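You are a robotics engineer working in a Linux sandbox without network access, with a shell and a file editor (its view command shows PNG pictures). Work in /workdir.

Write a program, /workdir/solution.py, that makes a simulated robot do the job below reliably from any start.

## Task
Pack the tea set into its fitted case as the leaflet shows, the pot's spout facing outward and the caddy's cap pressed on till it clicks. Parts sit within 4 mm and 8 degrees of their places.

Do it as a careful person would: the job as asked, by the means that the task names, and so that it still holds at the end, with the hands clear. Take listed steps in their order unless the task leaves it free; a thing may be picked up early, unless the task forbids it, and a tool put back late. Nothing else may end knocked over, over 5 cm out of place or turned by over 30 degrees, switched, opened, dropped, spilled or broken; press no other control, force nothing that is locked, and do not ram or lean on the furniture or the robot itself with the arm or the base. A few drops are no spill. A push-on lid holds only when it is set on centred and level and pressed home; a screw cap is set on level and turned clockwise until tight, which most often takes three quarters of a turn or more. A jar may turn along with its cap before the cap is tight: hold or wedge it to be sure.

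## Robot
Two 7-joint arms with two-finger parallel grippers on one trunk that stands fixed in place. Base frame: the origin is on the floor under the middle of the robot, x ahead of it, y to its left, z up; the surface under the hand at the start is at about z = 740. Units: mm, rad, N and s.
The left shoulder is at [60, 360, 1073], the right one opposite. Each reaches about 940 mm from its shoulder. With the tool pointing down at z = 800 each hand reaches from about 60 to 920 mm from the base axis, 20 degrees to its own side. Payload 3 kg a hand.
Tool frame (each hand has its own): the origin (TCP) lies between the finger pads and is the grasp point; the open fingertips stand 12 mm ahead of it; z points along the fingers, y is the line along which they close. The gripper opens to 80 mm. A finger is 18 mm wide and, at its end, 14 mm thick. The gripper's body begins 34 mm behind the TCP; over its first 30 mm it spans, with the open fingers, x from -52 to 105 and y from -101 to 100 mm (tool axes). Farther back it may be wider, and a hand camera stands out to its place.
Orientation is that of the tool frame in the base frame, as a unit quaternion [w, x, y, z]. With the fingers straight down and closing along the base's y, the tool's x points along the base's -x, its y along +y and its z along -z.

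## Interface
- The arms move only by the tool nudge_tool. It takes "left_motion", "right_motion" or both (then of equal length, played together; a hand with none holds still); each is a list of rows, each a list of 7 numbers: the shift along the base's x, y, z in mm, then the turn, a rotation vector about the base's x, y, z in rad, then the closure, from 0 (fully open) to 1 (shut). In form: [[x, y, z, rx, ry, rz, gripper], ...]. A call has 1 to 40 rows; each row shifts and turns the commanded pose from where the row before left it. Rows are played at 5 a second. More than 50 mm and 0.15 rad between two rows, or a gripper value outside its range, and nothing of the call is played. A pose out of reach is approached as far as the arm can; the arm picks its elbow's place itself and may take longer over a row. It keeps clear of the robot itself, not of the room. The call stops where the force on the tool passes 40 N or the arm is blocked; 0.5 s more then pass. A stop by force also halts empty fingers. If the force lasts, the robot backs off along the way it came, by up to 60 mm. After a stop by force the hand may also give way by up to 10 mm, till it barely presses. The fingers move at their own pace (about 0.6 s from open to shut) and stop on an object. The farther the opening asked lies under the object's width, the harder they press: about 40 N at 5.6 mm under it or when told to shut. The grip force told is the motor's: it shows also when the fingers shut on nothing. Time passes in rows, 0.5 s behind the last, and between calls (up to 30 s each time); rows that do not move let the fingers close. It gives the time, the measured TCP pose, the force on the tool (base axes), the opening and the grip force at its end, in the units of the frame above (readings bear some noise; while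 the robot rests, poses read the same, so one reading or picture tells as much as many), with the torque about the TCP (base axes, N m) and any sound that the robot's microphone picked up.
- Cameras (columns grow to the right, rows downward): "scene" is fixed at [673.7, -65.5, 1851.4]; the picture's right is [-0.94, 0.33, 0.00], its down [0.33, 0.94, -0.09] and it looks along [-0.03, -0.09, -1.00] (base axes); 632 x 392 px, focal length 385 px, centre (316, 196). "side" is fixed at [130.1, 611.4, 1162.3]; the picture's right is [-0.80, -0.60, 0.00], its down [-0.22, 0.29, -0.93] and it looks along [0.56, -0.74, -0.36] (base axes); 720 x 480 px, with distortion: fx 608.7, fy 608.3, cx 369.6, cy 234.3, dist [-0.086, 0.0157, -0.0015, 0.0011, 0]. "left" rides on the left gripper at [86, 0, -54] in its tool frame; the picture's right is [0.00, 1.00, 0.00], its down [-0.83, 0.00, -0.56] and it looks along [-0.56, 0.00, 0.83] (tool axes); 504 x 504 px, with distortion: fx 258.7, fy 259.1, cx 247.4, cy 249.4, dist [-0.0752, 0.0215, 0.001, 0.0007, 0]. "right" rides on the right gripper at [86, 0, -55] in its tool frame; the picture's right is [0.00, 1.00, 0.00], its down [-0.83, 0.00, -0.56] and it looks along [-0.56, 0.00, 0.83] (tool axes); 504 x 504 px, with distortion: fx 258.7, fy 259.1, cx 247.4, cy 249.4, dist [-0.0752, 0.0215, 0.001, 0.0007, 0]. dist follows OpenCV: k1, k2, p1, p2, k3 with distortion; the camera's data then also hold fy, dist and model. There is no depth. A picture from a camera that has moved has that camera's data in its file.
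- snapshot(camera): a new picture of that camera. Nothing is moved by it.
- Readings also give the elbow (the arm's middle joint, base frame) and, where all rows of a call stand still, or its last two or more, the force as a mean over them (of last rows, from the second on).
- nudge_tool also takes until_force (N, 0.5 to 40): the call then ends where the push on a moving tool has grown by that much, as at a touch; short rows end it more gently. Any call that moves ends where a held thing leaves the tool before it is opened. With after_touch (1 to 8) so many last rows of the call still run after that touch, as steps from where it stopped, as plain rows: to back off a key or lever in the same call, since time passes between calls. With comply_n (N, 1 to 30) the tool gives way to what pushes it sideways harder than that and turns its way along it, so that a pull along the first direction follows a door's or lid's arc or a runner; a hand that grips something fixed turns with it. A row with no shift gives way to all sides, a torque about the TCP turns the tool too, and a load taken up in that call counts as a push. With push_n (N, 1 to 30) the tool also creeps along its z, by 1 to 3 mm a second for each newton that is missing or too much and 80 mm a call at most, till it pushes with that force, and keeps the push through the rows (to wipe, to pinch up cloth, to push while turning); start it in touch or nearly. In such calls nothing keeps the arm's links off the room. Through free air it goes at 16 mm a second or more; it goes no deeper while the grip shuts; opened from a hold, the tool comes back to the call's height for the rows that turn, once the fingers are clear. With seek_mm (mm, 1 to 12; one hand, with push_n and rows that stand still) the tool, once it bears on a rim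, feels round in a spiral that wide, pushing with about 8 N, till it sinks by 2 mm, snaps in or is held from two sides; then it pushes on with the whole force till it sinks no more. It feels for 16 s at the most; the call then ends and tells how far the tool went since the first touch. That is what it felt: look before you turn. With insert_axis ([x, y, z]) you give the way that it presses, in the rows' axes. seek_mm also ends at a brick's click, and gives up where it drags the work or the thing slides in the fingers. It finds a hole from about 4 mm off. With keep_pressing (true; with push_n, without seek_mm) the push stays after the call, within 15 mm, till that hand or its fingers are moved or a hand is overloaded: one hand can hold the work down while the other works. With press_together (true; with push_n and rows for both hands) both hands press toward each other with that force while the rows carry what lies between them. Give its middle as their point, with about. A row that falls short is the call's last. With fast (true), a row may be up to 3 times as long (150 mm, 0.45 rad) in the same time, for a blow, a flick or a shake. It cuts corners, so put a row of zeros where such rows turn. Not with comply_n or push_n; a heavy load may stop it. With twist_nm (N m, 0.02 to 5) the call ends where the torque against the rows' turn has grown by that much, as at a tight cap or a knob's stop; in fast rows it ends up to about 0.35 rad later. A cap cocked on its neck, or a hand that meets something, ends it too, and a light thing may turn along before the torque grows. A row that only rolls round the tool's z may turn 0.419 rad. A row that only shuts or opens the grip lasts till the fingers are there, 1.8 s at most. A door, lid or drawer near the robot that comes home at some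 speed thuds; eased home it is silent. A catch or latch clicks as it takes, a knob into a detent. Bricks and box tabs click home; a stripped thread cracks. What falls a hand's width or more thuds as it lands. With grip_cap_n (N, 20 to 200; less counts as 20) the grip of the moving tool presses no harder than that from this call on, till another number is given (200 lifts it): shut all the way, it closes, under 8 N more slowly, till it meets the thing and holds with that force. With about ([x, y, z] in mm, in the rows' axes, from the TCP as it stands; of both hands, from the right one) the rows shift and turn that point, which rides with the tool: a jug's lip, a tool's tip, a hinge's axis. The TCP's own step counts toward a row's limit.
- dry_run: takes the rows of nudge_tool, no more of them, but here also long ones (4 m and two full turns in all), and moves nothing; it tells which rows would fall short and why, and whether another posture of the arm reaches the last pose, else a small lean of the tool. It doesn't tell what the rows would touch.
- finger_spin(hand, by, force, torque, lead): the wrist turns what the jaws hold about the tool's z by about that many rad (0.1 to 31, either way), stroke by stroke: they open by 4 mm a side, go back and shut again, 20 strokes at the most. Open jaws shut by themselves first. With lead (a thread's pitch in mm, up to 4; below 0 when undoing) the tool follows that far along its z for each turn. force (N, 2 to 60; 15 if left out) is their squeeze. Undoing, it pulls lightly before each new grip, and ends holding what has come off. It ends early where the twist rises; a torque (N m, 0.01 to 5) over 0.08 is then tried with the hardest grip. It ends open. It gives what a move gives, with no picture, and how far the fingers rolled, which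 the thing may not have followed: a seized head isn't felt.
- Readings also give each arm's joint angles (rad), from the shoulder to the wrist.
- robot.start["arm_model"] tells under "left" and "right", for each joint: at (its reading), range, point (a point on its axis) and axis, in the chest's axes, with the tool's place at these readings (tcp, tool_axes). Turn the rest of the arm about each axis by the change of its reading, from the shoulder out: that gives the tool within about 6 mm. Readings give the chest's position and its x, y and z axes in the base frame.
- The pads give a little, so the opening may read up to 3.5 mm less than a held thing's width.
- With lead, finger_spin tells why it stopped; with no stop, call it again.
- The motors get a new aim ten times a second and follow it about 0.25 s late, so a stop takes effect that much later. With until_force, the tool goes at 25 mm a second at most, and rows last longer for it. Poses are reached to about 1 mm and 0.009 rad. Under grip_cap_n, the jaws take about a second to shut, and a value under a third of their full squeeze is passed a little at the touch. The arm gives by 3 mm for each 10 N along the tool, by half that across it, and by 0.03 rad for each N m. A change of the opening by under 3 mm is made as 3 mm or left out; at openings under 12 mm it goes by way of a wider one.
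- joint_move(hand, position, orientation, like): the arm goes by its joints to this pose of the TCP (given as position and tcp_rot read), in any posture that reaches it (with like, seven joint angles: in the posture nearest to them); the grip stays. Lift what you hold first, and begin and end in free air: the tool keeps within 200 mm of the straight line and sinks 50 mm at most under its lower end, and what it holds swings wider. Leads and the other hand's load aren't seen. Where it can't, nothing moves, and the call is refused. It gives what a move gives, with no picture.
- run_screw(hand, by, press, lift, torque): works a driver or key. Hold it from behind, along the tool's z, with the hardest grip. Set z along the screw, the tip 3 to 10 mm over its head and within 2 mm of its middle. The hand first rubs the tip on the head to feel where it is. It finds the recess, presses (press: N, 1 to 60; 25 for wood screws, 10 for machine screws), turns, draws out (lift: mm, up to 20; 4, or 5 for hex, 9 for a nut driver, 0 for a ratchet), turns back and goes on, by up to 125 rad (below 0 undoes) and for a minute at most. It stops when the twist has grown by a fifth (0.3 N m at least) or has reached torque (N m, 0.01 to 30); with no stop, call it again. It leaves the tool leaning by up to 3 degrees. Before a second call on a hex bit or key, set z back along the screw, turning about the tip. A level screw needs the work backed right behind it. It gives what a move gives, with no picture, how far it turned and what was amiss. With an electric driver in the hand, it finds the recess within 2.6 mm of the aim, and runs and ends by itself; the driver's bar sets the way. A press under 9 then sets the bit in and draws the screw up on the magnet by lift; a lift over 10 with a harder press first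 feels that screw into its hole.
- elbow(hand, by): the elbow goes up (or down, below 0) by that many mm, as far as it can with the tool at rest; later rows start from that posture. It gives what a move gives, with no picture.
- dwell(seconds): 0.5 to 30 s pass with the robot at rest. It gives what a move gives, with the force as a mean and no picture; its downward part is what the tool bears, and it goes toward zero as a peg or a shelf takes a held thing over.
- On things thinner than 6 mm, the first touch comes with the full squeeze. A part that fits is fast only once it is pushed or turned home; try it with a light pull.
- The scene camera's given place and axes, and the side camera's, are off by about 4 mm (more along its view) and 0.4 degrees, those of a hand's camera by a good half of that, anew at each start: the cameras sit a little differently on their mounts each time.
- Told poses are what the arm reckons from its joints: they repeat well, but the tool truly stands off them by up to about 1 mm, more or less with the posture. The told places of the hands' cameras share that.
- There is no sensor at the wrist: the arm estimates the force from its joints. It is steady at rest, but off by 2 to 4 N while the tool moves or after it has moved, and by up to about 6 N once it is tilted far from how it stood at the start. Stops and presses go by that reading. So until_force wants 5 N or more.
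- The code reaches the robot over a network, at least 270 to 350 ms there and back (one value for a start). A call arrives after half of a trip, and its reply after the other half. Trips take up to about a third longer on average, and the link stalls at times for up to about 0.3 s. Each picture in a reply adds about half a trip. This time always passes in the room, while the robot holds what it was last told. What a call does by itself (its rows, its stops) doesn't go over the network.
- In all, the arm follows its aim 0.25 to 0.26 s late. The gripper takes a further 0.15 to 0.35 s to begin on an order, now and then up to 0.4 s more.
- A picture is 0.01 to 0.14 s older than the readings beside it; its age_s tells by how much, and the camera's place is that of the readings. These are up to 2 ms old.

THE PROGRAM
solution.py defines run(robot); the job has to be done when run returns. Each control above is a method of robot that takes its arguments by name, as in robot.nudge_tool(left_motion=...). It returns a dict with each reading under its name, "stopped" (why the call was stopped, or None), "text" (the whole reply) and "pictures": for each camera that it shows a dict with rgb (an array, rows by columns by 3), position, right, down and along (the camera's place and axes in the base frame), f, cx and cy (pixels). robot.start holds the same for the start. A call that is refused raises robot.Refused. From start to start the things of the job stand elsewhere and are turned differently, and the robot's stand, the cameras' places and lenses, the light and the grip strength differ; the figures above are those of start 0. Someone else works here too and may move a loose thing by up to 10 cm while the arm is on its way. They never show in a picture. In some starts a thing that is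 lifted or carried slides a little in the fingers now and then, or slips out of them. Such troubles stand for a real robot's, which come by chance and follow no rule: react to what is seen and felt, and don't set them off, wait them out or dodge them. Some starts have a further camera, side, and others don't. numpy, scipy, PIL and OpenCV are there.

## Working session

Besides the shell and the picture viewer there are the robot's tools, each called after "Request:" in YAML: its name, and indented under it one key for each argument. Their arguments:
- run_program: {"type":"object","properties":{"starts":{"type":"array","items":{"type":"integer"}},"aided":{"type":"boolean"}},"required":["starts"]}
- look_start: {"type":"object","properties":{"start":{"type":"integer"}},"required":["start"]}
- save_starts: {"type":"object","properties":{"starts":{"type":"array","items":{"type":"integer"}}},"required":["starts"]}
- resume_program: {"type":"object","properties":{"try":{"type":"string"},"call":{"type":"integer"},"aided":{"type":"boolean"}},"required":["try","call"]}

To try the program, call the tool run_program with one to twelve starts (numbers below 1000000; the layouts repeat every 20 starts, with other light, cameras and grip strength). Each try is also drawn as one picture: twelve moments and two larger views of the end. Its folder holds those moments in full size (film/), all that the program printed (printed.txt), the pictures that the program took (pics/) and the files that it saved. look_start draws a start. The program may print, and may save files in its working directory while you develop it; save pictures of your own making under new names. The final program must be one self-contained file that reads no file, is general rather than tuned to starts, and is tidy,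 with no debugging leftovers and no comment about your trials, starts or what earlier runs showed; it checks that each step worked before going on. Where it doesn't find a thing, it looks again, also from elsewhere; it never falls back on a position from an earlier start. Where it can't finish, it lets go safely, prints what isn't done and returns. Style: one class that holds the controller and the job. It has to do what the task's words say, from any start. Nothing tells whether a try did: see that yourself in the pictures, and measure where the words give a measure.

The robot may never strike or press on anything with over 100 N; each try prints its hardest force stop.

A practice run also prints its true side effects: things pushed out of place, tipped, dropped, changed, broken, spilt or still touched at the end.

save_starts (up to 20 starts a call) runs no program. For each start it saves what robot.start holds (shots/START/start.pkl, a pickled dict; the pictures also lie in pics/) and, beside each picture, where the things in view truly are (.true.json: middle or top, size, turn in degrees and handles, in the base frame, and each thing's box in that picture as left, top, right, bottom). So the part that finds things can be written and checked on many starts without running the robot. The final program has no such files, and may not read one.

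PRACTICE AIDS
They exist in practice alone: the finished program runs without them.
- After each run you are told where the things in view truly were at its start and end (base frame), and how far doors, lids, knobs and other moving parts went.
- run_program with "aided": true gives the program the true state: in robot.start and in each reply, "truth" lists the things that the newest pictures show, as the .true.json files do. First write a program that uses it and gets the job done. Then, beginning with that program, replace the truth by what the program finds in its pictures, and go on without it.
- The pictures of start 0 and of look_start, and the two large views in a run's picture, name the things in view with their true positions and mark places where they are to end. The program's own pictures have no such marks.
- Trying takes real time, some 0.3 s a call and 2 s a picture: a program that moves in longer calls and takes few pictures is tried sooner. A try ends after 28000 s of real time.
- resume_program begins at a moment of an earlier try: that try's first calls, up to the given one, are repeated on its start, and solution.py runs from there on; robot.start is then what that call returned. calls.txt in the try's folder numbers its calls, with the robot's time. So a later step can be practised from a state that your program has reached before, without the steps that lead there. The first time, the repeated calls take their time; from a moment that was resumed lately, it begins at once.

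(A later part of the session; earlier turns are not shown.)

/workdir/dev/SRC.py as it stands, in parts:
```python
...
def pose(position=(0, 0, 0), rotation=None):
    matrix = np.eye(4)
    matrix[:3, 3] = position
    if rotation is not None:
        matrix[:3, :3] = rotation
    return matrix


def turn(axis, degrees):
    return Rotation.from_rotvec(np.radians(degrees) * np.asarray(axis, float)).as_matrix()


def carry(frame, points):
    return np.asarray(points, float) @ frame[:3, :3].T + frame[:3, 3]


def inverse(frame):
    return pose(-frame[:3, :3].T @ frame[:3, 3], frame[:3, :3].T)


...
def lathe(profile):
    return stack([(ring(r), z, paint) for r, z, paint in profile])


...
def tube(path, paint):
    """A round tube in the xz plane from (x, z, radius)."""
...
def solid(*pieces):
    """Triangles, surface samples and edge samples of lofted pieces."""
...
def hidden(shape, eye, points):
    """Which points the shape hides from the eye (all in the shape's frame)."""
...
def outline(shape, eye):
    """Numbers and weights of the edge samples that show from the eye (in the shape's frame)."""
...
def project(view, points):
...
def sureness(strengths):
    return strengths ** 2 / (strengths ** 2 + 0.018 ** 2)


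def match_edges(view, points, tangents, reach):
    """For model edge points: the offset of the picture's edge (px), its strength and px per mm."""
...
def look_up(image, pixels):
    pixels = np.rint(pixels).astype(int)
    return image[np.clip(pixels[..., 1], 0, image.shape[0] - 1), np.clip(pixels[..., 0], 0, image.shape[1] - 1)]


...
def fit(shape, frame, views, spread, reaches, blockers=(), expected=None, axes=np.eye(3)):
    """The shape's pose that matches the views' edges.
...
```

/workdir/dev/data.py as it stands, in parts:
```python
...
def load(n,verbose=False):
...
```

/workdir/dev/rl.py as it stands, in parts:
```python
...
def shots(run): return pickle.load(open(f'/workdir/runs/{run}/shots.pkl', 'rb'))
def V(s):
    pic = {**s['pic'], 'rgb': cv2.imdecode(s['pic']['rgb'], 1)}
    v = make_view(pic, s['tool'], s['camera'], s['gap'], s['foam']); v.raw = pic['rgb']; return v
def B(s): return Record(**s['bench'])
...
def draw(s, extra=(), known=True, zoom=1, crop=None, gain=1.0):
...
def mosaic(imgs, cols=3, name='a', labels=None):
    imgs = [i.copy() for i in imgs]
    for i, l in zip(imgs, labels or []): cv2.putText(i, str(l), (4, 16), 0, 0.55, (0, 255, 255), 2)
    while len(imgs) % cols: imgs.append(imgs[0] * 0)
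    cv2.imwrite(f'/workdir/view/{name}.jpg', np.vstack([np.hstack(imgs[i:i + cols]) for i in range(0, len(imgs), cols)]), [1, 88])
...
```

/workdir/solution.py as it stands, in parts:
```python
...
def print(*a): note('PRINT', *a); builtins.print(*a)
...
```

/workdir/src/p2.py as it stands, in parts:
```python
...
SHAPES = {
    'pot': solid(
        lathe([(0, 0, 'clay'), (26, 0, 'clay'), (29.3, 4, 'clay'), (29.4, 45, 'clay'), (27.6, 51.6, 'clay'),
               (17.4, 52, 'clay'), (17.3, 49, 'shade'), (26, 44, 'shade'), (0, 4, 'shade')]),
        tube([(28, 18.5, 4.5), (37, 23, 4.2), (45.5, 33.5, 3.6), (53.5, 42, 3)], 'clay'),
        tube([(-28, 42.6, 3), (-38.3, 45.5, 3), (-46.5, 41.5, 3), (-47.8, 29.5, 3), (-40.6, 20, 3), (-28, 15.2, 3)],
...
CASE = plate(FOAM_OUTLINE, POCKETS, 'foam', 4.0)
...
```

```bash
cd /workdir && for s in 3 9; do sed -n '/plan 6/,/plan 7/p' runs/010_start$s/log.txt | cut -c1-150 | sed 's/stopped in row.*asked.*/TOUCH/' ; done; python3 - <<'E'
exec(open('/workdir/dev/rl.py').read())
S=shots('010_start3'); T=shots('010_start9')
mosaic([draw(S[i],gain=1.4) for i in (73,74,75)]+[draw(T[i],gain=1.4) for i in (70,71,72)],labels=[73,74,75,70,71,72])
E
```

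```text
 452.3 plan 6 cap right direct c4.5 pitch 0 deep 0 open 61 head 44 90 call 234
 459.2   study #70 [ 695.9 -369.7  748.9] t0.0 y-1 s0.79 
 459.2 plan 6 cap right direct c4.4 pitch 0 deep 0 open 61 head 44 90 call 238
 466.8   study #71 [ 695.8 -369.6  748.2] t0.0 y1 s0.77 
 472.3   study #72 [ 695.3 -369.9  748.4] t0.0 y5 s0.80 
 482.4   load #73 [0.4 0.3 0.3 0.  0.2 0. ] e0.90 gap 44.2 err [ -2.1   2.  -25.6  -0.1   0.1  -0.5]
 482.4   case #73 True [ 0.4 -1.4 -0.8  0.3 -0.1 -0.1]
 485.1   load #74 [-0.1  0.1  0.   0.   0.1 -0. ] e0.84 gap 44.2 err [ -0.1  -0.5 -16.7   0.4   0.    0. ]
 485.1   case #74 True [-0.   0.3 -0.1  0.1 -0.1  0. ]
 487.5    stop 253 right TOUCH
 499.0    stop 260 right None [626.6, -145.9, 819.6] [-6.1, -3.3, 19.6] gap 44.2 ['heard: snap']
 502.9   release [-0.7  0.2  1.1  0.  -0.   1.1] [-0.5, -0.6, 3.6] call 261
 510.2   case #75 True [ 0.3  0.3  0.3  0.1 -0.1  0. ]
 510.2   inplace #75 6 True False e0.71 c0.96 s0.66 mm183 [  52.2 -101.2   22.4] t2.6 y45
 510.2 PACKED 7 cap [  52.2 -101.2   22.4] t2.6 y45  cpu 53
 527.0 plan 7 cup left direct c3.3 pitch 0 deep 0 open 66 head -74 -75 call 268
 458.0 plan 6 cap right direct c5.4 pitch 0 deep 0 open 61 head 31 45 call 237
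 466.4   study #67 [ 797.9 -423.9  747.6] t0.0 y3 s0.82 
 466.4 plan 6 cap right direct c5.2 pitch 0 deep 0 open 61 head 33 45 call 241
 473.5   study #68 [ 797.9 -423.7  747.4] t0.0 y1 s0.79 
 478.9   study #69 [ 797.9 -423.6  747.3] t0.0 y4 s0.81 
 488.6   load #70 [0.  0.1 0.1 0.  0.2 0. ] e0.92 gap 44.5 err [ -1.3   3.1 -25.7  -0.2  -0.4   0.1]
 488.6   case #70 True [-0.   0.4 -0.4 -0.1  0.  -0. ]
 491.2   load #71 [ 0.1  0.1 -0.   0.   0.1 -0. ] e0.87 gap 44.5 err [ -0.    0.2 -16.6   0.1  -0.   -0.4]
 491.2   case #71 True [-0.   0.   0.2 -0.   0.  -0. ]
 493.4    stop 256 right TOUCH
 506.2    stop 264 right None [727.0, -248.0, 819.7] [-4.9, 0.0, 18.2] gap 44.3 ['heard: snap']
 509.9   release [ 0.7 -0.1 -2.9 -0.  -0.1 -0.1] [0.4, 1.2, 1.6] call 265
 516.8   case #72 True [ 0.5 -0.3 -0.2 -0.   0.   0.1]
 516.8   inplace #72 6 True True e0.78 c0.98 s0.72 mm175 [  50.9 -100.2   21.4] t1.1 y15
 516.8 PACKED 7 cap [  50.9 -100.2   21.4] t1.1 y15  cpu 45
 516.8 plan 7 cup right direct c3.6 pitch 0 deep 0 open 66 head 31 30 call 271
```

View /workdir/view/a.jpg

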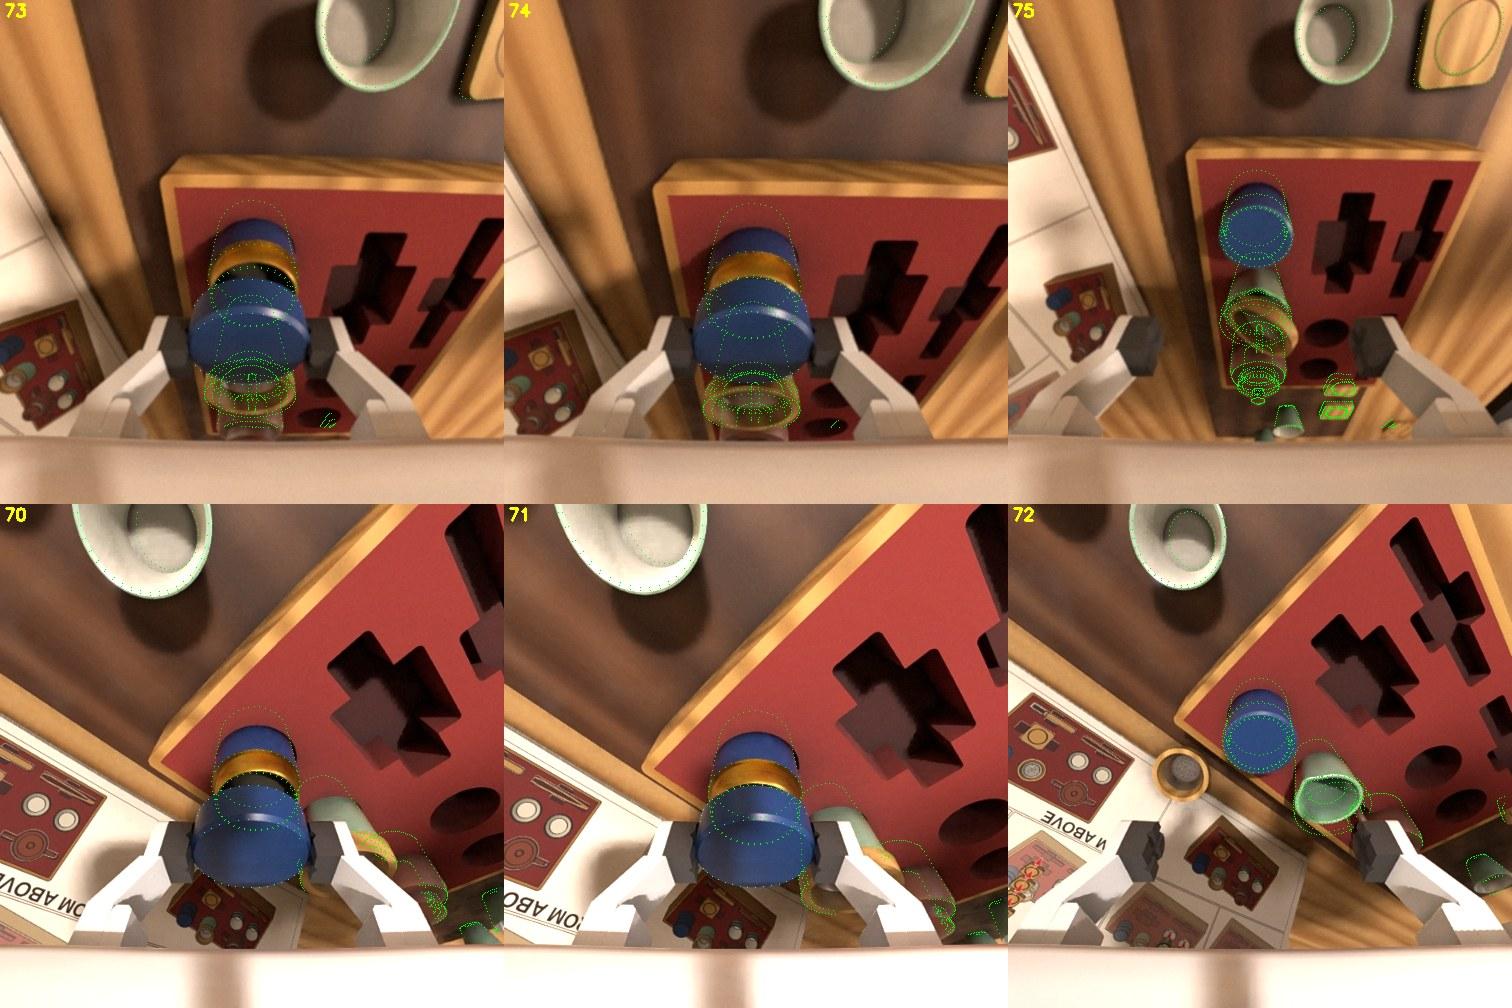

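```bash
cd /workdir && sed -n '250,268p' runs/010_start3/calls.txt | tr '\n' ';'; cat src/p[1-6].py > solution.py && cat >> solution.py <<'E'

def run(robot):
    h = 'right'
    def look(tag, r):
        s = robot.snapshot(camera='right'); s2 = robot.snapshot(camera='scene')
        T = {t['name'].split()[-1]: t for t in s2['truth'] + s['truth']}
        print(tag, r[h + '_position'][2], r[h + '_wrist_force'], r[h + '_finger_gap'], [l for l in r['text'].split('\n') if 'heard' in l], *[(T[k]['centre'], T[k]['tilt']) for k in ('sieve', 'caddy') if k in T])
    def go(dz, g, n=1, **k): return robot.nudge_tool(right_motion=[[0, 0, dz / n, 0, 0, 0, g]] * n + [[0, 0, 0, 0, 0, 0, g]] * 2, **k)
    look('start', robot.start)
    for i in range(7): r = go(-1.5, 1); look('press', r)
    r = go(6, 1, 3); look('ease', r)
    g = 1 - 48.7 / 80
    r = go(0, g); look('open', r)
    r = go(32, g, 7, until_force=7); look('up', r)
    r = go(45, 0, 3); look('up2', r)
E
python3 -c "import solution"
```

```text
250 485.1 s nudge_tool;251 485.4 s snapshot;252 487.5 s nudge_tool;253 490.2 s nudge_tool;254 491.7 s nudge_tool;255 493.1 s nudge_tool;256 494.6 s nudge_tool;257 496.1 s nudge_tool;258 497.5 s nudge_tool;259 499.0 s nudge_tool;260 500.4 s nudge_tool;261 502.9 s nudge_tool;262 504.6 s nudge_tool;263 505.7 s nudge_tool;264 508.4 s nudge_tool;265 510.2 s nudge_tool;266 510.6 s snapshot;267 527.0 s nudge_tool;268 527.4 s dry_run;
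```

Request:
resume_program:
  try: "010_start3"
  call: 253
  aided: true

```text
start 3: the program ran to its end; ended at 522 s after 35 calls; force stops 0; side effects: none; picture: runs/011_start3/film.png
truly, at the start (base frame, mm): small clay pot middle [660.0, 195.0, 775.0], turned -82.0 degrees; steel infuser middle [670.0, 325.0, 768.0], turned -90.0 degrees; clay pot lid middle [578.0, 150.0, 761.0], turned -90.0 degrees; pale green serving jug middle [665.0, -255.0, 778.0], turned -90.0 degrees; bamboo sieve middle [652.0, -446.0, 760.0], turned -92.0 degrees; blue tea caddy middle [468.0, -379.0, 779.0], turned -103.0 degrees; pale green tasting cup middle [575.0, 240.0, 767.0], turned -90.0 degrees; pale green tasting cup middle [612.0, 339.0, 767.0], turned 92.0 degrees; pale green tasting cup middle [580.0, -255.0, 767.0], turned -90.0 degrees; pale green tasting cup middle [585.0, -340.0, 767.0], turned -90.0 degrees; square bamboo saucer middle [495.0, 155.0, 753.0], turned -96.0 degrees; square bamboo saucer middle [490.0, 240.0, 753.0], turned -92.0 degrees; square bamboo saucer middle [341.0, 346.0, 744.0], turned 78.0 degrees; square bamboo saucer middle [495.0, -255.0, 753.0], turned -84.0 degrees; bamboo tongs middle [520.0, -527.0, 747.0], turned -15.0 degrees; bamboo pot brush middle [531.0, -380.0, 756.0], turned -93.0 degrees
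truly, at the end (base frame, mm): small clay pot middle [624.0, 25.0, 785.0], turned -91.0 degrees; steel infuser middle [624.0, 26.0, 800.0], turned -146.0 degrees; clay pot lid middle [624.0, 26.0, 824.0], turned -91.0 degrees; pale green serving jug middle [626.0, -78.0, 788.0], turned -96.0 degrees; bamboo sieve middle [621.0, -73.0, 824.0], turned -96.0 degrees; blue tea caddy middle [626.0, -149.0, 789.0], turned -115.0 degrees; pale green tasting cup middle [575.0, 240.0, 767.0], turned -90.0 degrees; pale green tasting cup middle [612.0, 339.0, 767.0], turned 92.0 degrees; pale green tasting cup middle [580.0, -255.0, 767.0], turned -90.0 degrees; pale green tasting cup middle [585.0, -340.0, 767.0], turned -90.0 degrees; square bamboo saucer middle [495.0, 155.0, 753.0], turned -96.0 degrees; square bamboo saucer middle [490.0, 240.0, 753.0], turned -92.0 degrees; square bamboo saucer middle [341.0, 346.0, 744.0], turned 78.0 degrees; square bamboo saucer middle [495.0, -255.0, 753.0], turned -84.0 degrees; bamboo tongs middle [520.0, -527.0, 747.0], turned -15.0 degrees; bamboo pot brush middle [531.0, -380.0, 756.0], turned -93.0 degrees
start 821.1 [-1.8, -0.3, -0.3] 44.2 [] ([626.0, -78.0, 815.0], 0) ([626.0, -149.0, 789.0], 0)
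press 821.1 [-1.4, -2.1, 3.5] 44.2 [] ([625.0, -79.0, 817.0], 3) ([626.0, -149.0, 789.0], 0)
press 821.0 [-2.5, -2.4, 5.8] 44.2 [] ([625.0, -79.0, 815.0], 0) ([626.0, -149.0, 789.0], 0)
press 821.0 [-1.8, -2.6, 7.5] 44.2 [] ([625.0, -79.0, 815.0], 0) ([626.0, -149.0, 789.0], 0)
press 820.7 [-3.0, -3.3, 11.5] 44.2 [] ([626.0, -78.0, 815.0], 0) ([626.0, -149.0, 789.0], 0)
press 820.6 [-4.1, -3.8, 13.7] 44.2 [] ([620.0, -73.0, 824.0], 32) ([626.0, -149.0, 789.0], 0)
press 820.5 [-6.0, -4.3, 17.7] 44.2 [] ([621.0, -73.0, 824.0], 32) ([626.0, -149.0, 789.0], 0)
press 819.7 [-6.9, -4.9, 19.1] 44.2 ['heard: snap'] ([621.0, -73.0, 824.0], 32) ([627.0, -149.0, 789.0], 0)
ease 819.8 [-1.0, -2.2, 6.1] 44.2 [] ([621.0, -73.0, 824.0], 32) ([626.0, -149.0, 789.0], 0)
open 819.9 [-0.5, -0.7, 1.3] 49.3 [] ([621.0, -73.0, 824.0], 32) ([626.0, -149.0, 789.0], 0)
up 848.7 [-2.3, -2.3, -1.6] 49.3 [] ([621.0, -73.0, 824.0], 32) ([626.0, -149.0, 789.0], 0)
up2 893.9 [-1.3, -0.2, -2.4] 79.9 [] ([621.0, -73.0, 824.0], 32) ([626.0, -149.0, 789.0], 0)
```

```bash
cd /workdir && cat src/p[1-6].py > solution.py && cat >> solution.py <<'E'

def run(robot):
    h = 'right'
    def state():
        s = robot.snapshot(camera='right')
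        T = {t['name'].split()[-1]: t for t in s['truth']}
        if 'sieve' not in T or 'jug' not in T: T = {t['name'].split()[-1]: t for t in robot.snapshot(camera='scene')['truth']}
        return '%d/%d/%d/%d' % (T['sieve']['centre'][2] - 815, T['sieve']['tilt'], T['sieve']['yaw'], T['jug']['yaw'])
    def go(dzs, g, **k):
        r = robot.nudge_tool(right_motion=[[0, 0, dz, 0, 0, 0, g] for dz in dzs], **k)
        if 'heard' in r['text']: print('SNAP')
        return r
    r = go([3, 0, 0], 1); print('rest', [state() for _ in range(4)], r[h + '_wrist_force'])
    out = []
    for i in range(8): go([-4.5, -4.5, 0, 4.5, 4.5], 1); out.append(state())
    print('quick', out)
    g = 1 - 50 / 80
    go([0, 0], g); r = go([8] * 4 + [0], g); go([0, 0], 0.8)
    r = go([-2] * 12, 0.8, until_force=5); print('touch', r[h + '_position'], r[h + '_wrist_force'], state())
    for d in (-2, -2, -2):
        r = go([d, 0, 0], 0.8); print('tips', r[h + '_wrist_force'], [state() for _ in range(5)])
    for d in (-2, -2, -2):
        r = go([d, 0, 0], 0.8); print('tips', r[h + '_wrist_force'], state())
E
python3 -c "import solution"
```

```text
(no output)
```

Request:
resume_program:
  try: "010_start3"
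  call: 253
  aided: true

```text
start 3: the program ran to its end; ended at 540 s after 50 calls; force stops 0; side effects: ts cap is still touched; picture: runs/012_start3/film.png
truly, at the start (base frame, mm): small clay pot middle [660.0, 195.0, 775.0], turned -82.0 degrees; steel infuser middle [670.0, 325.0, 768.0], turned -90.0 degrees; clay pot lid middle [578.0, 150.0, 761.0], turned -90.0 degrees; pale green serving jug middle [665.0, -255.0, 778.0], turned -90.0 degrees; bamboo sieve middle [652.0, -446.0, 760.0], turned -92.0 degrees; blue tea caddy middle [468.0, -379.0, 779.0], turned -103.0 degrees; pale green tasting cup middle [575.0, 240.0, 767.0], turned -90.0 degrees; pale green tasting cup middle [612.0, 339.0, 767.0], turned 92.0 degrees; pale green tasting cup middle [580.0, -255.0, 767.0], turned -90.0 degrees; pale green tasting cup middle [585.0, -340.0, 767.0], turned -90.0 degrees; square bamboo saucer middle [495.0, 155.0, 753.0], turned -96.0 degrees; square bamboo saucer middle [490.0, 240.0, 753.0], turned -92.0 degrees; square bamboo saucer middle [341.0, 346.0, 744.0], turned 78.0 degrees; square bamboo saucer middle [495.0, -255.0, 753.0], turned -84.0 degrees; bamboo tongs middle [520.0, -527.0, 747.0], turned -15.0 degrees; bamboo pot brush middle [531.0, -380.0, 756.0], turned -93.0 degrees
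truly, at the end (base frame, mm): small clay pot middle [624.0, 25.0, 785.0], turned -91.0 degrees; steel infuser middle [624.0, 26.0, 800.0], turned -146.0 degrees; clay pot lid middle [624.0, 26.0, 824.0], turned -91.0 degrees; pale green serving jug middle [625.0, -78.0, 788.0], turned -88.0 degrees; bamboo sieve middle [625.0, -77.0, 815.0], turned -75.0 degrees; blue tea caddy middle [627.0, -149.0, 789.0], turned -115.0 degrees; pale green tasting cup middle [575.0, 240.0, 767.0], turned -90.0 degrees; pale green tasting cup middle [612.0, 339.0, 767.0], turned 92.0 degrees; pale green tasting cup middle [580.0, -255.0, 767.0], turned -90.0 degrees; pale green tasting cup middle [585.0, -340.0, 767.0], turned -90.0 degrees; square bamboo saucer middle [495.0, 155.0, 753.0], turned -96.0 degrees; square bamboo saucer middle [490.0, 240.0, 753.0], turned -92.0 degrees; square bamboo saucer middle [341.0, 346.0, 744.0], turned 78.0 degrees; square bamboo saucer middle [495.0, -255.0, 753.0], turned -84.0 degrees; bamboo tongs middle [520.0, -527.0, 747.0], turned -15.0 degrees; bamboo pot brush middle [531.0, -380.0, 756.0], turned -93.0 degrees
rest ['0/0/-96/-87', '0/0/-96/-87', '0/0/-96/-87', '0/0/-96/-87'] [-1.2, -0.8, -0.7]
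quick ['0/0/-96/-87', '0/0/-96/-87', '0/0/-89/-89', '0/0/-89/-89', '0/0/-89/-89', '0/0/-89/-89', '0/0/-89/-89', '0/0/-89/-89']
touch [626.1, -145.7, 836.0] [-1.1, 0.4, 1.7] 0/0/-89/-89
tips [-1.9, 0.2, 5.0] ['0/0/-75/-88', '0/0/-75/-88', '0/0/-75/-88', '0/0/-75/-88', '0/0/-75/-88']
tips [-3.4, -0.5, 9.2] ['0/0/-75/-88', '0/0/-75/-88', '0/0/-75/-88', '0/0/-75/-88', '0/0/-75/-88']
tips [-2.7, -0.7, 12.8] ['0/0/-75/-88', '0/0/-75/-88', '0/0/-75/-88', '0/0/-75/-88', '0/0/-75/-88']
tips [-3.7, 0.0, 16.5] 0/0/-75/-88
tips [-5.3, -1.7, 19.0] 0/0/-75/-88
SNAP
tips [-7.3, -0.1, 20.6] 0/0/-75/-88
```

```bash
cd /workdir && cat > dev/hops.py <<'E'
exec(open('/workdir/dev/rl.py').read())
import glob
for d in sorted(sum((glob.glob(f'/workdir/runs/{p}_start*') for p in sys.argv[1:]), [])):
    S = shots(d.split('/')[-1]); last = {}; out = []
    for i, s in enumerate(S):
        for t in s['truth'] or []:
            k = t['name'].split()[-1]; n = dict(caddy=0, jug=1, pot=2, sieve=3, infuser=4, lid=5).get(k)
            if n is not None and s['packed'] > n:
                if k in last:
                    dy = (t['yaw'] - last[k]['yaw'] + 180) % 360 - 180; dp = np.linalg.norm(np.subtract(t['centre'], last[k]['centre']))
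                    if abs(dy) > 2 or dp > 2.5: out.append('%s@%d(%+d,%d)' % (k, s['packed'], dy, dp))
                last[k] = t
    print(d.split('/')[-1], S[-1]['packed'], ' '.join(out))
E
python3 dev/hops.py 008 010
```

```text
008_start11 16 sieve@5(+6,1)
008_start3 13 
010_start0 15 sieve@4(+25,2) sieve@9(-4,2)
010_start1 10 sieve@4(-3,0) sieve@6(-3,1)
010_start2 13 sieve@4(+5,2)
010_start3 10 jug@6(+4,1) sieve@6(-10,1) jug@6(-5,1) sieve@6(+80,12)
010_start4 3 
010_start5 2 
010_start6 4 
010_start7 16 
010_start8 11 
010_start9 11 sieve@6(+148,140)
```

```bash
cd /workdir && sed -n '1,/plan 3/p' runs/010_start4/log.txt | grep -v "  case" | cut -c1-200 | sed 's/stopped in row.*asked.*/TOUCH/' ; echo; grep -v "  case\|  load" runs/010_start5/log.txt | cut -c1-230 | sed 's/stopped in row.*asked.*/TOUCH/' | head -42
```

```text
  91.6 found cup0.76 cup0.74 cup0.75 cup0.76 jug0.78 lid0.86 pot0.71 cap0.82 cad0.73 sau0.77 sau0.81 sau0.80 sau0.72 sie0.83 bru0.82 inf0.71 ton0.69 missing []
 115.6 plan 0 caddy right direct c2.9 pitch 0 deep 0 open 60 head 90 90 call 67
 120.9   study #29 [ 715.8 -527.6  746.3] t17.9 y91 s0.82 | truth d[-0.1  1.1 -0.1] t18 y-72.0
 120.9 plan 0 caddy right direct c2.9 pitch 0 deep 0 open 60 head 91 90 call 70
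 128.2   study #30 [ 716.1 -527.7  746.9] t18.1 y93 s0.80 | truth d[0.1 0.9 0.4] t18 y-72.0
 134.1   study #31 [ 716.2 -527.3  747.1] t18.3 y98 s0.68 | truth d[0.3 1.3 0.5] t18 y-72.0
 139.7    stop 80 right stopped in row 11 (right hand): the held thing left the tool; the commanded pose is now the measured one [697.6, -381.8, 873.0] [-0.7, -1.0, -0.5] gap 0.0 []
 144.7 PRINT Trying again: the caddy slipped out of the fingers.
 156.7 refound [('caddy', '[ 654.7 -436.   771.3] t90.0 y-116', 0.81, '| truth d[-0.3  1.   0.3] t90 y-116.0')] []
 156.7 plan 0 caddy right RELAY [ 448.2 -549.7  740.5] c7.9 pitch 62 deep 0 open 60 head -26 -0 call 91
 164.8   study #35 [ 655.2 -436.1  771.3] t90.0 y-28 s0.74 | truth d[0.3 1.1 0.3] t90 y-116.0
 164.8 plan 0 caddy right RELAY [ 448.2 -549.7  740.5] c7.9 pitch 62 deep 0 open 60 head -26 -0 call 95
 171.6   study #36 [ 654.9 -436.   771.5] t89.9 y-26 s0.81 | truth d[-0.   1.1  0.5] t90 y-116.0
 177.6   study #37 [ 655.1 -434.5  771.7] t90.0 y-25 s0.87 | truth d[-0.2  2.   0.7] t90 y-116.0
 190.9   load #38 [-0.7  0.1  0.2  0.   0.1  0.6] e0.76 gap 42.8 err [226.  349.3  -1.    0.4   0.1   0.4]
 193.2    stop 109 right TOUCH
 195.9   release [-226.7 -350.   -17.7    0.    -0.3    0.2] [-1.9, 4.5, 0.1] call 109
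 200.9 plan 0 caddy right direct c1.6 pitch 0 deep 0 open 60 head 45 45 call 113
 207.9   study #39 [ 447.2 -550.5  740.6] t0.0 y4 s0.84 | truth d[0.2 0.5 0.6] t0 y-73.0
 207.9 plan 0 caddy right direct c1.6 pitch 0 deep 0 open 60 head 34 45 call 116
 216.0   study #40 [ 447.3 -550.4  740.6] t0.1 y13 s0.79 | truth d[0.3 0.6 0.6] t0 y-73.0
 221.8   study #41 [ 447.5 -550.3  740.8] t0.1 y18 s0.79 | truth d[0.5 0.6 0.8] t0 y-73.0
 232.0   load #42 [-0.3  0.   0.1  0.1 -0.2 -0. ] e0.89 gap 42.8 err [ -0.1  -1.4 -41.9  -0.4  -0.1  -0.2]
 234.5   load #43 [-0.  -0.  -0.   0.1 -0.1  0. ] e0.88 gap 42.8 err [ -0.5  -0.3 -32.3   0.4   0.2   0.2]
 236.7    stop 131 right TOUCH
 241.0   release [ 0.2 -0.3  0.3  0.1 -0.1  0.2] [1.0, 2.4, 3.0] call 131
 247.9   inplace #44 0 True True e0.84 c0.84 s0.81 mm319 [ 52.  -99.8 -28.2] t0.6 y15
 247.9 PACKED 1 caddy [ 52.  -99.8 -28.2] t0.6 y15 | truth d[-0.4  0.8  0.1] t0 y-72.0 cpu 30
 247.9 plan 1 jug right direct c1.0 pitch 0 deep 4 open 66 head 89 90 call 137
 252.6   study #45 [ 714.4 -304.3  749.9] t0.0 y-91 s0.78 | truth d[-0.6  0.8  0.9] t0 y-90.0
 252.6 plan 1 jug right direct c1.0 pitch 0 deep 4 open 66 head 89 90 call 140
 260.6   study #46 [ 714.5 -304.4  750. ] t0.1 y-90 s0.66 | truth d[-0.5  0.7  1. ] t0 y-90.0
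 265.8   study #47 [ 714.4 -305.2  750.4] t0.5 y-90 s0.81 | truth d[-0.5  0.   1.4] t0 y-90.0
 277.6   load #48 [ 0.2  0.2 -0.2  0.   0.  -0.1] e0.86 gap 48.8 err [ -0.2   0.6 -42.6   0.3  -0.3  -0.4]
 280.1   load #49 [ 0.1  0.  -0.1 -0.   0.  -0.1] e0.89 gap 48.8 err [ -0.6   0.  -32.9  -0.1  -0.1   0. ]
 282.4    stop 156 right TOUCH
 286.7   release [-0.3 -0.1  1.  -0.2 -0.2  0.3] [1.4, 0.6, 1.8] call 156
 293.4   inplace #50 1 True True e0.83 c0.78 s0.79 mm284 [ 52.  -27.4 -27.1] t0.7 y-90
 293.4 PACKED 2 jug [ 52.  -27.4 -27.1] t0.7 y-90 | truth d[-0.8  0.2  1.3] t0 y-90.0 cpu 32
 299.4 plan 2 pot left direct c2.5 pitch 0 deep 0 open 75 head -84 -90 call 163
 304.1   study #51 [709.1 145.1 750. ] t0.0 y-82 s0.63 | truth d[-0.9  0.1  1. ] t0 y-82.0
 304.1 plan 2 pot left direct c4.7 pitch 0 deep 0 open 75 head 68 -120 call 166
 315.8   study #52 [708.7 144.7 749.2] t0.0 y-82 s0.67 | truth d[-1.3 -0.3  0.2] t0 y-82.0
 321.1   study #53 [708.6 144.2 749.4] t0.1 y-85 s0.58 | truth d[-1.4 -0.8  0.4] t0 y-82.0
 334.6   load #54 [ 0.5  0.  -0.1 -0.   0.4  0. ] e0.74 gap 58.0 err [  0.5  -0.3 -42.4  -0.    0.4  -0.1]
 337.1   load #55 [ 0.1  0.   0.1 -0.   0.1  0.1] e0.73 gap 58.0 err [ -0.   -0.3 -32.2  -0.3   0.1   0.5]
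 339.2    stop 181 left TOUCH
 343.4   release [-0.1  0.5 -0.2  0.  -0.  -0. ] [1.3, 1.7, 2.5] call 181
 350.1   inplace #56 2 True True e0.70 c0.57 s0.54 mm377 [ 52.2  75.2 -27.1] t1.1 y90
 350.1 PACKED 3 pot [ 52.2  75.2 -27.1] t1.1 y90 | truth d[-0.1  0.4  1.8] t0 y90.0 cpu 34
 358.0 plan 3 sieve right direct c2.2 pitch 0 deep 4 open 70 head 43 45 call 188

  94.2 found cup0.73 cup0.69 cup0.71 cup0.75 jug0.70 lid0.81 pot0.64 cap0.78 cad0.69 sau0.80 sau0.79 sau0.83 sau0.77 sie0.65 bru0.66 ton0.74 inf0.58 missing []
 120.2 plan 0 caddy right direct c3.1 pitch -20 deep 0 open 60 head -11 45 call 67
 124.3   study #29 [ 718.2 -421.3  743.2] t18.7 y168 s0.85 | truth d[ 0.6 -0.3 -3.3] t19 y134.0
 124.3 plan 0 caddy right direct c3.1 pitch -20 deep 0 open 60 head -12 45 call 70
 132.2   study #30 [ 717.9 -421.3  744.4] t18.5 y167 s0.87 | truth d[ 0.2 -0.3 -2.1] t19 y134.0
 138.3   study #31 [ 718.5 -421.6  744.7] t18.7 y164 s0.86 | truth d[ 0.9 -0.6 -1.9] t19 y134.0
 156.5    stop 86 right TOUCH
 160.9   release [0.6 0.9 0.7 0.4 0.  0.2] [-0.5, 0.3, 0.1] call 86
 167.9   inplace #34 0 True True e0.87 c0.80 s0.83 mm295 [  51.5 -100.4  -28.2] t0.4 y-133
 167.9 PACKED 1 caddy [  51.5 -100.4  -28.2] t0.4 y-133 | truth d[ 0.7 -0.4 -1.8] t0 y-167.0 cpu 27
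 167.9 plan 1 jug right direct c0.9 pitch 0 deep 4 open 66 head 88 90 call 92
 173.5   study #35 [ 664.7 -205.6  748.6] t0.0 y-90 s0.79 | truth d[-0.3 -0.6 -0.4] t0 y-90.0
 173.5 plan 1 jug right direct c0.9 pitch 0 deep 4 open 66 head 90 90 call 95
 181.7   study #36 [ 664.7 -205.6  748.4] t0.0 y-90 s0.77 | truth d[-0.3 -0.5 -0.6] t0 y-90.0
 187.2   study #37 [ 664.9 -205.8  748.3] t0.0 y-89 s0.80 | truth d[-0.1 -0.7 -0.7] t0 y-90.0
 206.7    stop 113 right TOUCH
 211.0   release [ 0.3  0.2  1.2  0.1 -0.4 -0.4] [0.1, 0.1, -0.2] call 113
 218.1   inplace #41 1 True True e0.84 c0.67 s0.74 mm279 [ 51.9 -27.8 -27.2] t0.1 y-91
 218.1 PACKED 2 jug [ 51.9 -27.8 -27.2] t0.1 y-91 | truth d[-0.4 -0.9 -0.7] t0 y-91.0 cpu 29
 224.3 plan 2 pot left direct c2.6 pitch 0 deep 0 open 75 head -157 -90 call 120
 231.2 PRINT Trying again: the lid is not where it was.
 246.1 refound [('lid', '[575.5 199.5 750. ] t0.0 y-0', 0.85, '| truth d[-2.5 -0.5  1.1] t0 y-90.0')] []
 246.1 plan 2 pot left direct c2.6 pitch 0 deep 0 open 75 head -157 -90 call 132
 255.1   study #46 [683.7 257.4 749.4] t0.0 y22 s0.53 | truth d[2.6 2.4 0.4] t0 y-157.0
 255.1 plan 2 pot left direct c2.6 pitch 0 deep 0 open 75 head -143 -75 call 135
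 264.1 PRINT Trying again: the pot is not where it was.
 279.6 refound [('pot', '[677.9 254.6 750.5] t0.0 y-160', 0.66, '| truth d[-3.1 -0.5  1.5] t0 y-157.0')] []
 279.6 plan 2 pot left direct c2.4 pitch 0 deep 0 open 75 head 20 -90 call 148
 285.5   study #51 [678.7 253.4 749.7] t0.0 y23 s0.78 | truth d[-2.3 -1.6  0.7] t0 y-157.0
 285.5 plan 2 pot left direct c2.5 pitch 0 deep 0 open 75 head -157 -90 call 151
 298.6 PRINT Trying again: the pot is not where it was.
 314.3 refound [('pot', '[678.1 254.4 750. ] t0.0 y22', 0.69, '| truth d[-2.9 -0.7  1. ] t0 y-157.0')] []
 314.3 plan 2 pot left direct c2.6 pitch 0 deep 0 open 75 head -158 -90 call 164
 324.2   study #56 [683.7 257.1 749.4] t0.0 y22 s0.53 | truth d[2.7 2.1 0.4] t0 y-157.0
 324.2 plan 2 pot left direct c2.6 pitch 0 deep 0 open 75 head -143 -75 call 167
 333.5 PRINT Trying again: the pot is not where it was.
 348.9 refound [('pot', '[678.  254.4 750.4] t0.0 y22', 0.7, '| truth d[-3.  -0.6  1.4] t0 y-157.0')] []
 348.9 plan 2 pot left direct c2.6 pitch 0 deep 0 open 75 head -158 -90 call 180
 358.9   study #61 [683.6 257.4 749.3] t0.0 y22 s0.57 | truth d[2.6 2.4 0.3] t0 y-157.0
 358.9 plan 2 pot left direct c2.6 pitch 0 deep 0 open 75 head -143 -75 call 183
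 368.2 PRINT Trying again: the pot is not where it was.
 383.5 refound [('pot', '[678.  254.4 750.3] t0.0 y23', 0.69, '| truth d[-3.  -0.6  1.3] t0 y-157.0')] []
```

```bash
cd /workdir && python3 - <<'E'
exec(open('/workdir/dev/rl.py').read())
S=shots('010_start4'); T=shots('010_start5')
def tp(s):
    t=[t for t in s['truth'] if t['name'].endswith('pot')][0]; return pose([*t['centre'][:2],t['foot_top_z'][0]],turn(Z,t['yaw']+180))
ims=[]
for s in [S[51],S[52],S[53],T[46],T[47],T[51]]:
    f=tp(s); ims.append(draw(s,[('pot',f)],known=False,zoom=2,crop=(f[:3,3]+25*Z,125),gain=1.5))
mosaic(ims,labels=['4:51','4:52','4:53','5:46','5:47','5:51'])
E
```

```text
(no output)
```

View /workdir/view/a.jpg

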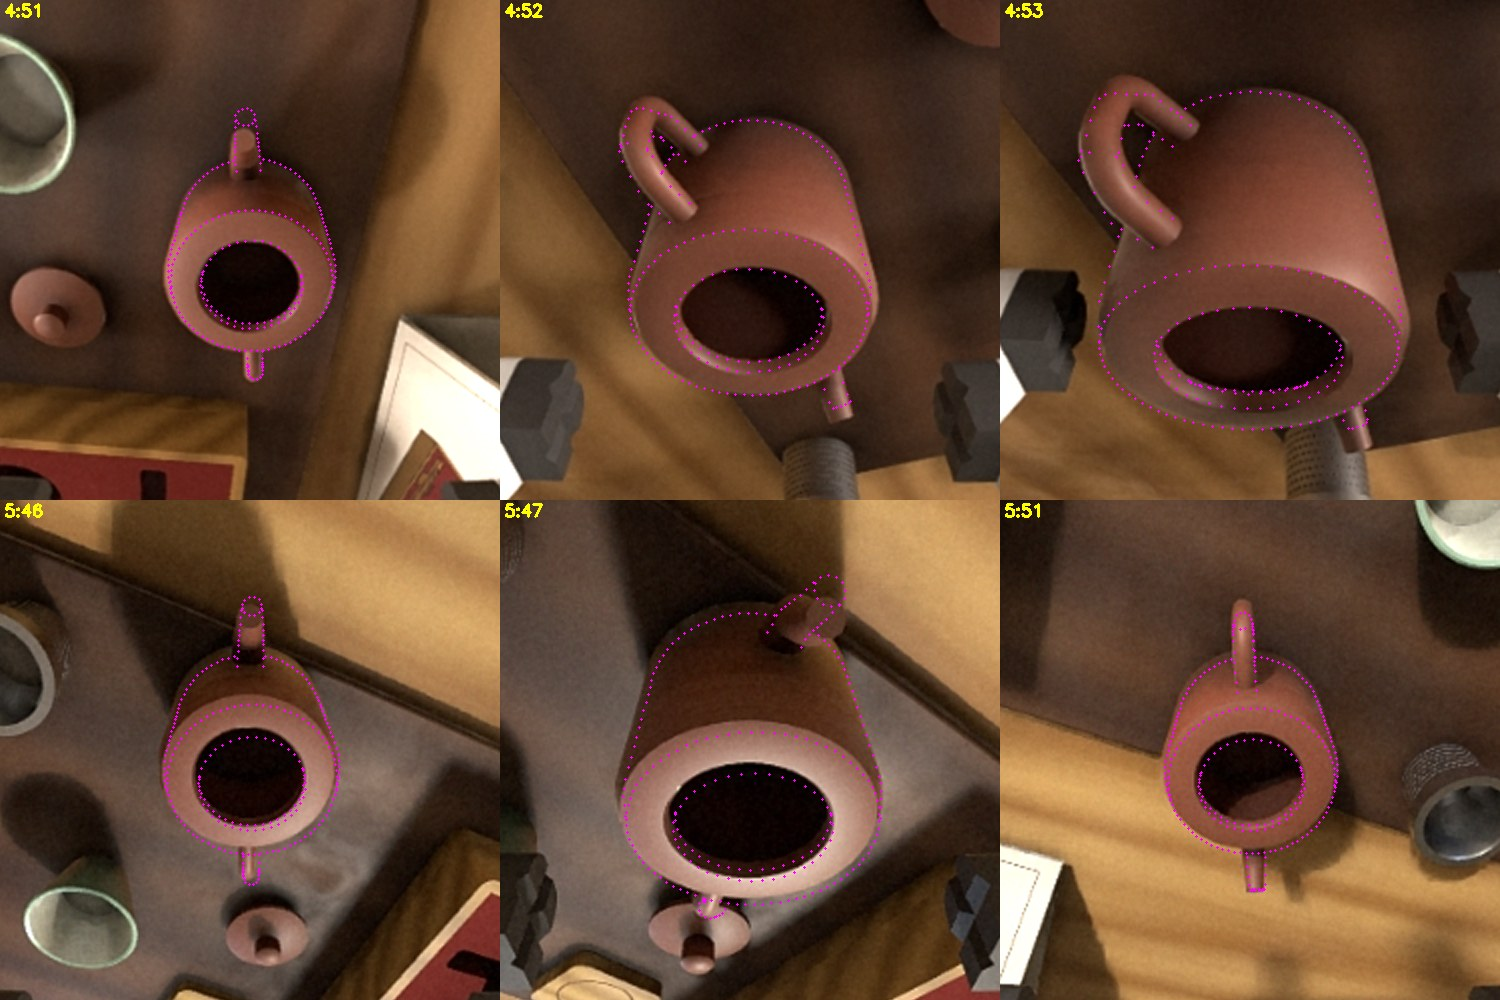

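```bash
cd /workdir && cat > dev/pot.py <<'E'
exec(open('/workdir/dev/rl.py').read())
import glob
out=[]
for d in sorted(glob.glob('/workdir/runs/010_start*')):
    S=shots(d.split('/')[-1])
    for i,s in enumerate(S):
        T=[t for t in s['truth'] or [] if t['name'].endswith('pot')]
        if not T or not s['bench'] or s['packed']>3 or s['load']: continue
        t=T[0]; f=pose([*t['centre'][:2],t['foot_top_z'][0]],turn(Z,t['yaw']+180))
        e=carry(inverse(f),s['camera'][:3,3]); v=V(s); px=project(v,f[:3,3]+25*Z)
        if np.linalg.norm(e)<330 and np.linalg.norm(px-v.centre)<190 and look_up(v.free,px):
            bl=[(CASE,B(s).case)]
            g=fit(SHAPES['pot'],f,[v],(3,3,1,.1,.1,1),(5,4,3,2,1.5,1.5),bl)
            out.append((abs(e[1])/np.linalg.norm(e),np.linalg.norm(e),d[-1],i,s,g))
pickle.dump(out,open('/workdir/dev/potviews.pkl','wb'))
out.sort(key=lambda o:-o[0]/o[1]); print(len(out))
mosaic([draw(o[4],[('pot',o[5])],known=False,zoom=3,crop=(o[5][:3,3]+25*Z,80),gain=1.5) for o in out[:6]],labels=[(o[2],o[3],round(o[0],2)) for o in out[:6]])
E
python3 dev/pot.py
```

```text
89
```

View /workdir/view/a.jpg

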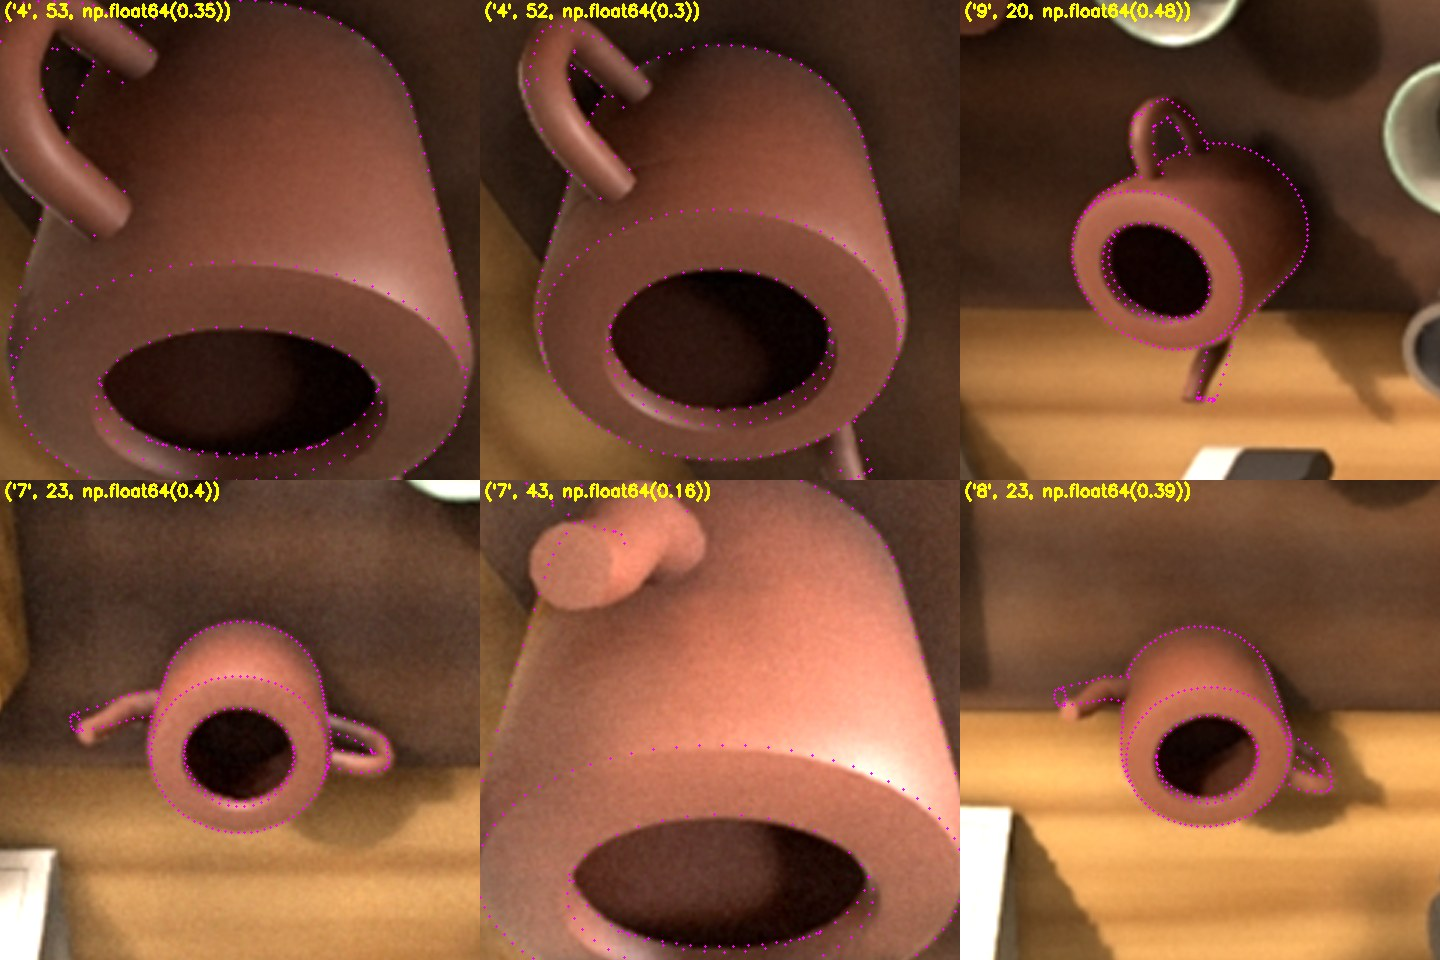

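```bash
cd /workdir && cat > dev/pot2.py <<'E'
exec(open('/workdir/dev/rl.py').read())
from scipy.optimize import minimize
out=pickle.load(open('/workdir/dev/potviews.pkl','rb'))
body=solid(lathe([(0,0,'clay'),(26,0,'clay'),(29.3,4,'clay'),(29.4,45,'clay'),(27.6,51.6,'clay'),(0,52,'clay')]))
data=[(V(o[4]),o[5]) for o in out if o[0]>0.15 or o[1]<200][:70]
print(len(data))
def score(path,slack):
    sh=solid(tube(path,'clay')); tot=m=0
    for v,f in data:
        n,w=outline(sh,carry(inverse(f),v.camera[:3,3]))
        keep=(np.abs(sh.points[n][:,0])>31)
        n,w=n[keep],w[keep]
        p=carry(f,sh.points[n]); ok=look_up(v.free,project(v,p))>0
        ok&=~hidden(body,carry(inverse(f),v.camera[:3,3]),sh.points[n])
        if ok.sum()==0: continue
        off,st,sl=match_edges(v,p[ok],sh.tangents[n][ok]@f[:3,:3].T,2*slack)
        m+=w[ok]@(sureness(st)*np.exp(-.5*(off/(slack*(.4+.6*np.linalg.norm(sl,axis=1))))**2)); tot+=w[ok].sum()
    return m-0.3*tot, m/tot
def climb(p,fixed):
    p=np.array(p,float)
    for step,slack in ((2,2),(1,1.3),(.5,1),(.3,1)):
        best=score(p,slack)[0]
        for it in range(3):
            moved=False
            for i,j in product(range(len(p)),range(3)):
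                if (i,j) in fixed: continue
                for sg in (1,-1):
                    q=p.copy(); q[i,j]+=sg*step*(.3 if j==2 else 1); s=score(q,slack)[0]
                    if s>best: best,p,moved=s,q,True; break
            if not moved: break
    print(p.round(1).tolist(),score(p,1),flush=True)
if sys.argv[1]=='s':
    print(score([(28,18.5,4.5),(37,23,4.2),(45.5,33.5,3.6),(53.5,42,3)],1))
    climb([(28,18.5,4.5),(37,23,4.2),(43,35,3.6),(50,48,3)],{(0,0)})
else:
    h=[(-28,42.6,3),(-38.3,45.5,3),(-46.5,41.5,3),(-47.8,29.5,3),(-40.6,20,3),(-28,15.2,3)]
    print(score(h,1)); climb(h,{(0,0),(5,0)})
E
(OMP_NUM_THREADS=1 python3 dev/pot2.py s > /tmp/s.txt & OMP_NUM_THREADS=1 python3 dev/pot2.py h > /tmp/h.txt; wait); cat /tmp/s.txt /tmp/h.txt
```

```text
64
(np.float64(32.05905853642457), np.float64(0.31227716659163296))
[[28.0, 26.0, 6.7], [39.0, 28.0, 4.9], [41.5, 39.2, 4.3], [49.0, 49.7, 3.6]] (np.float64(1309.286362382214), np.float64(0.6857074037837453))
64
(np.float64(860.8508503241858), np.float64(0.575613728432489))
[[-28.0, 43.1, 2.4], [-39.8, 46.5, 3.0], [-48.5, 41.0, 3.2], [-49.0, 25.0, 2.8], [-40.1, 15.5, 2.0], [-28.0, 14.2, 2.7]] (np.float64(1449.0672182682533), np.float64(0.6972802095645529))
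```

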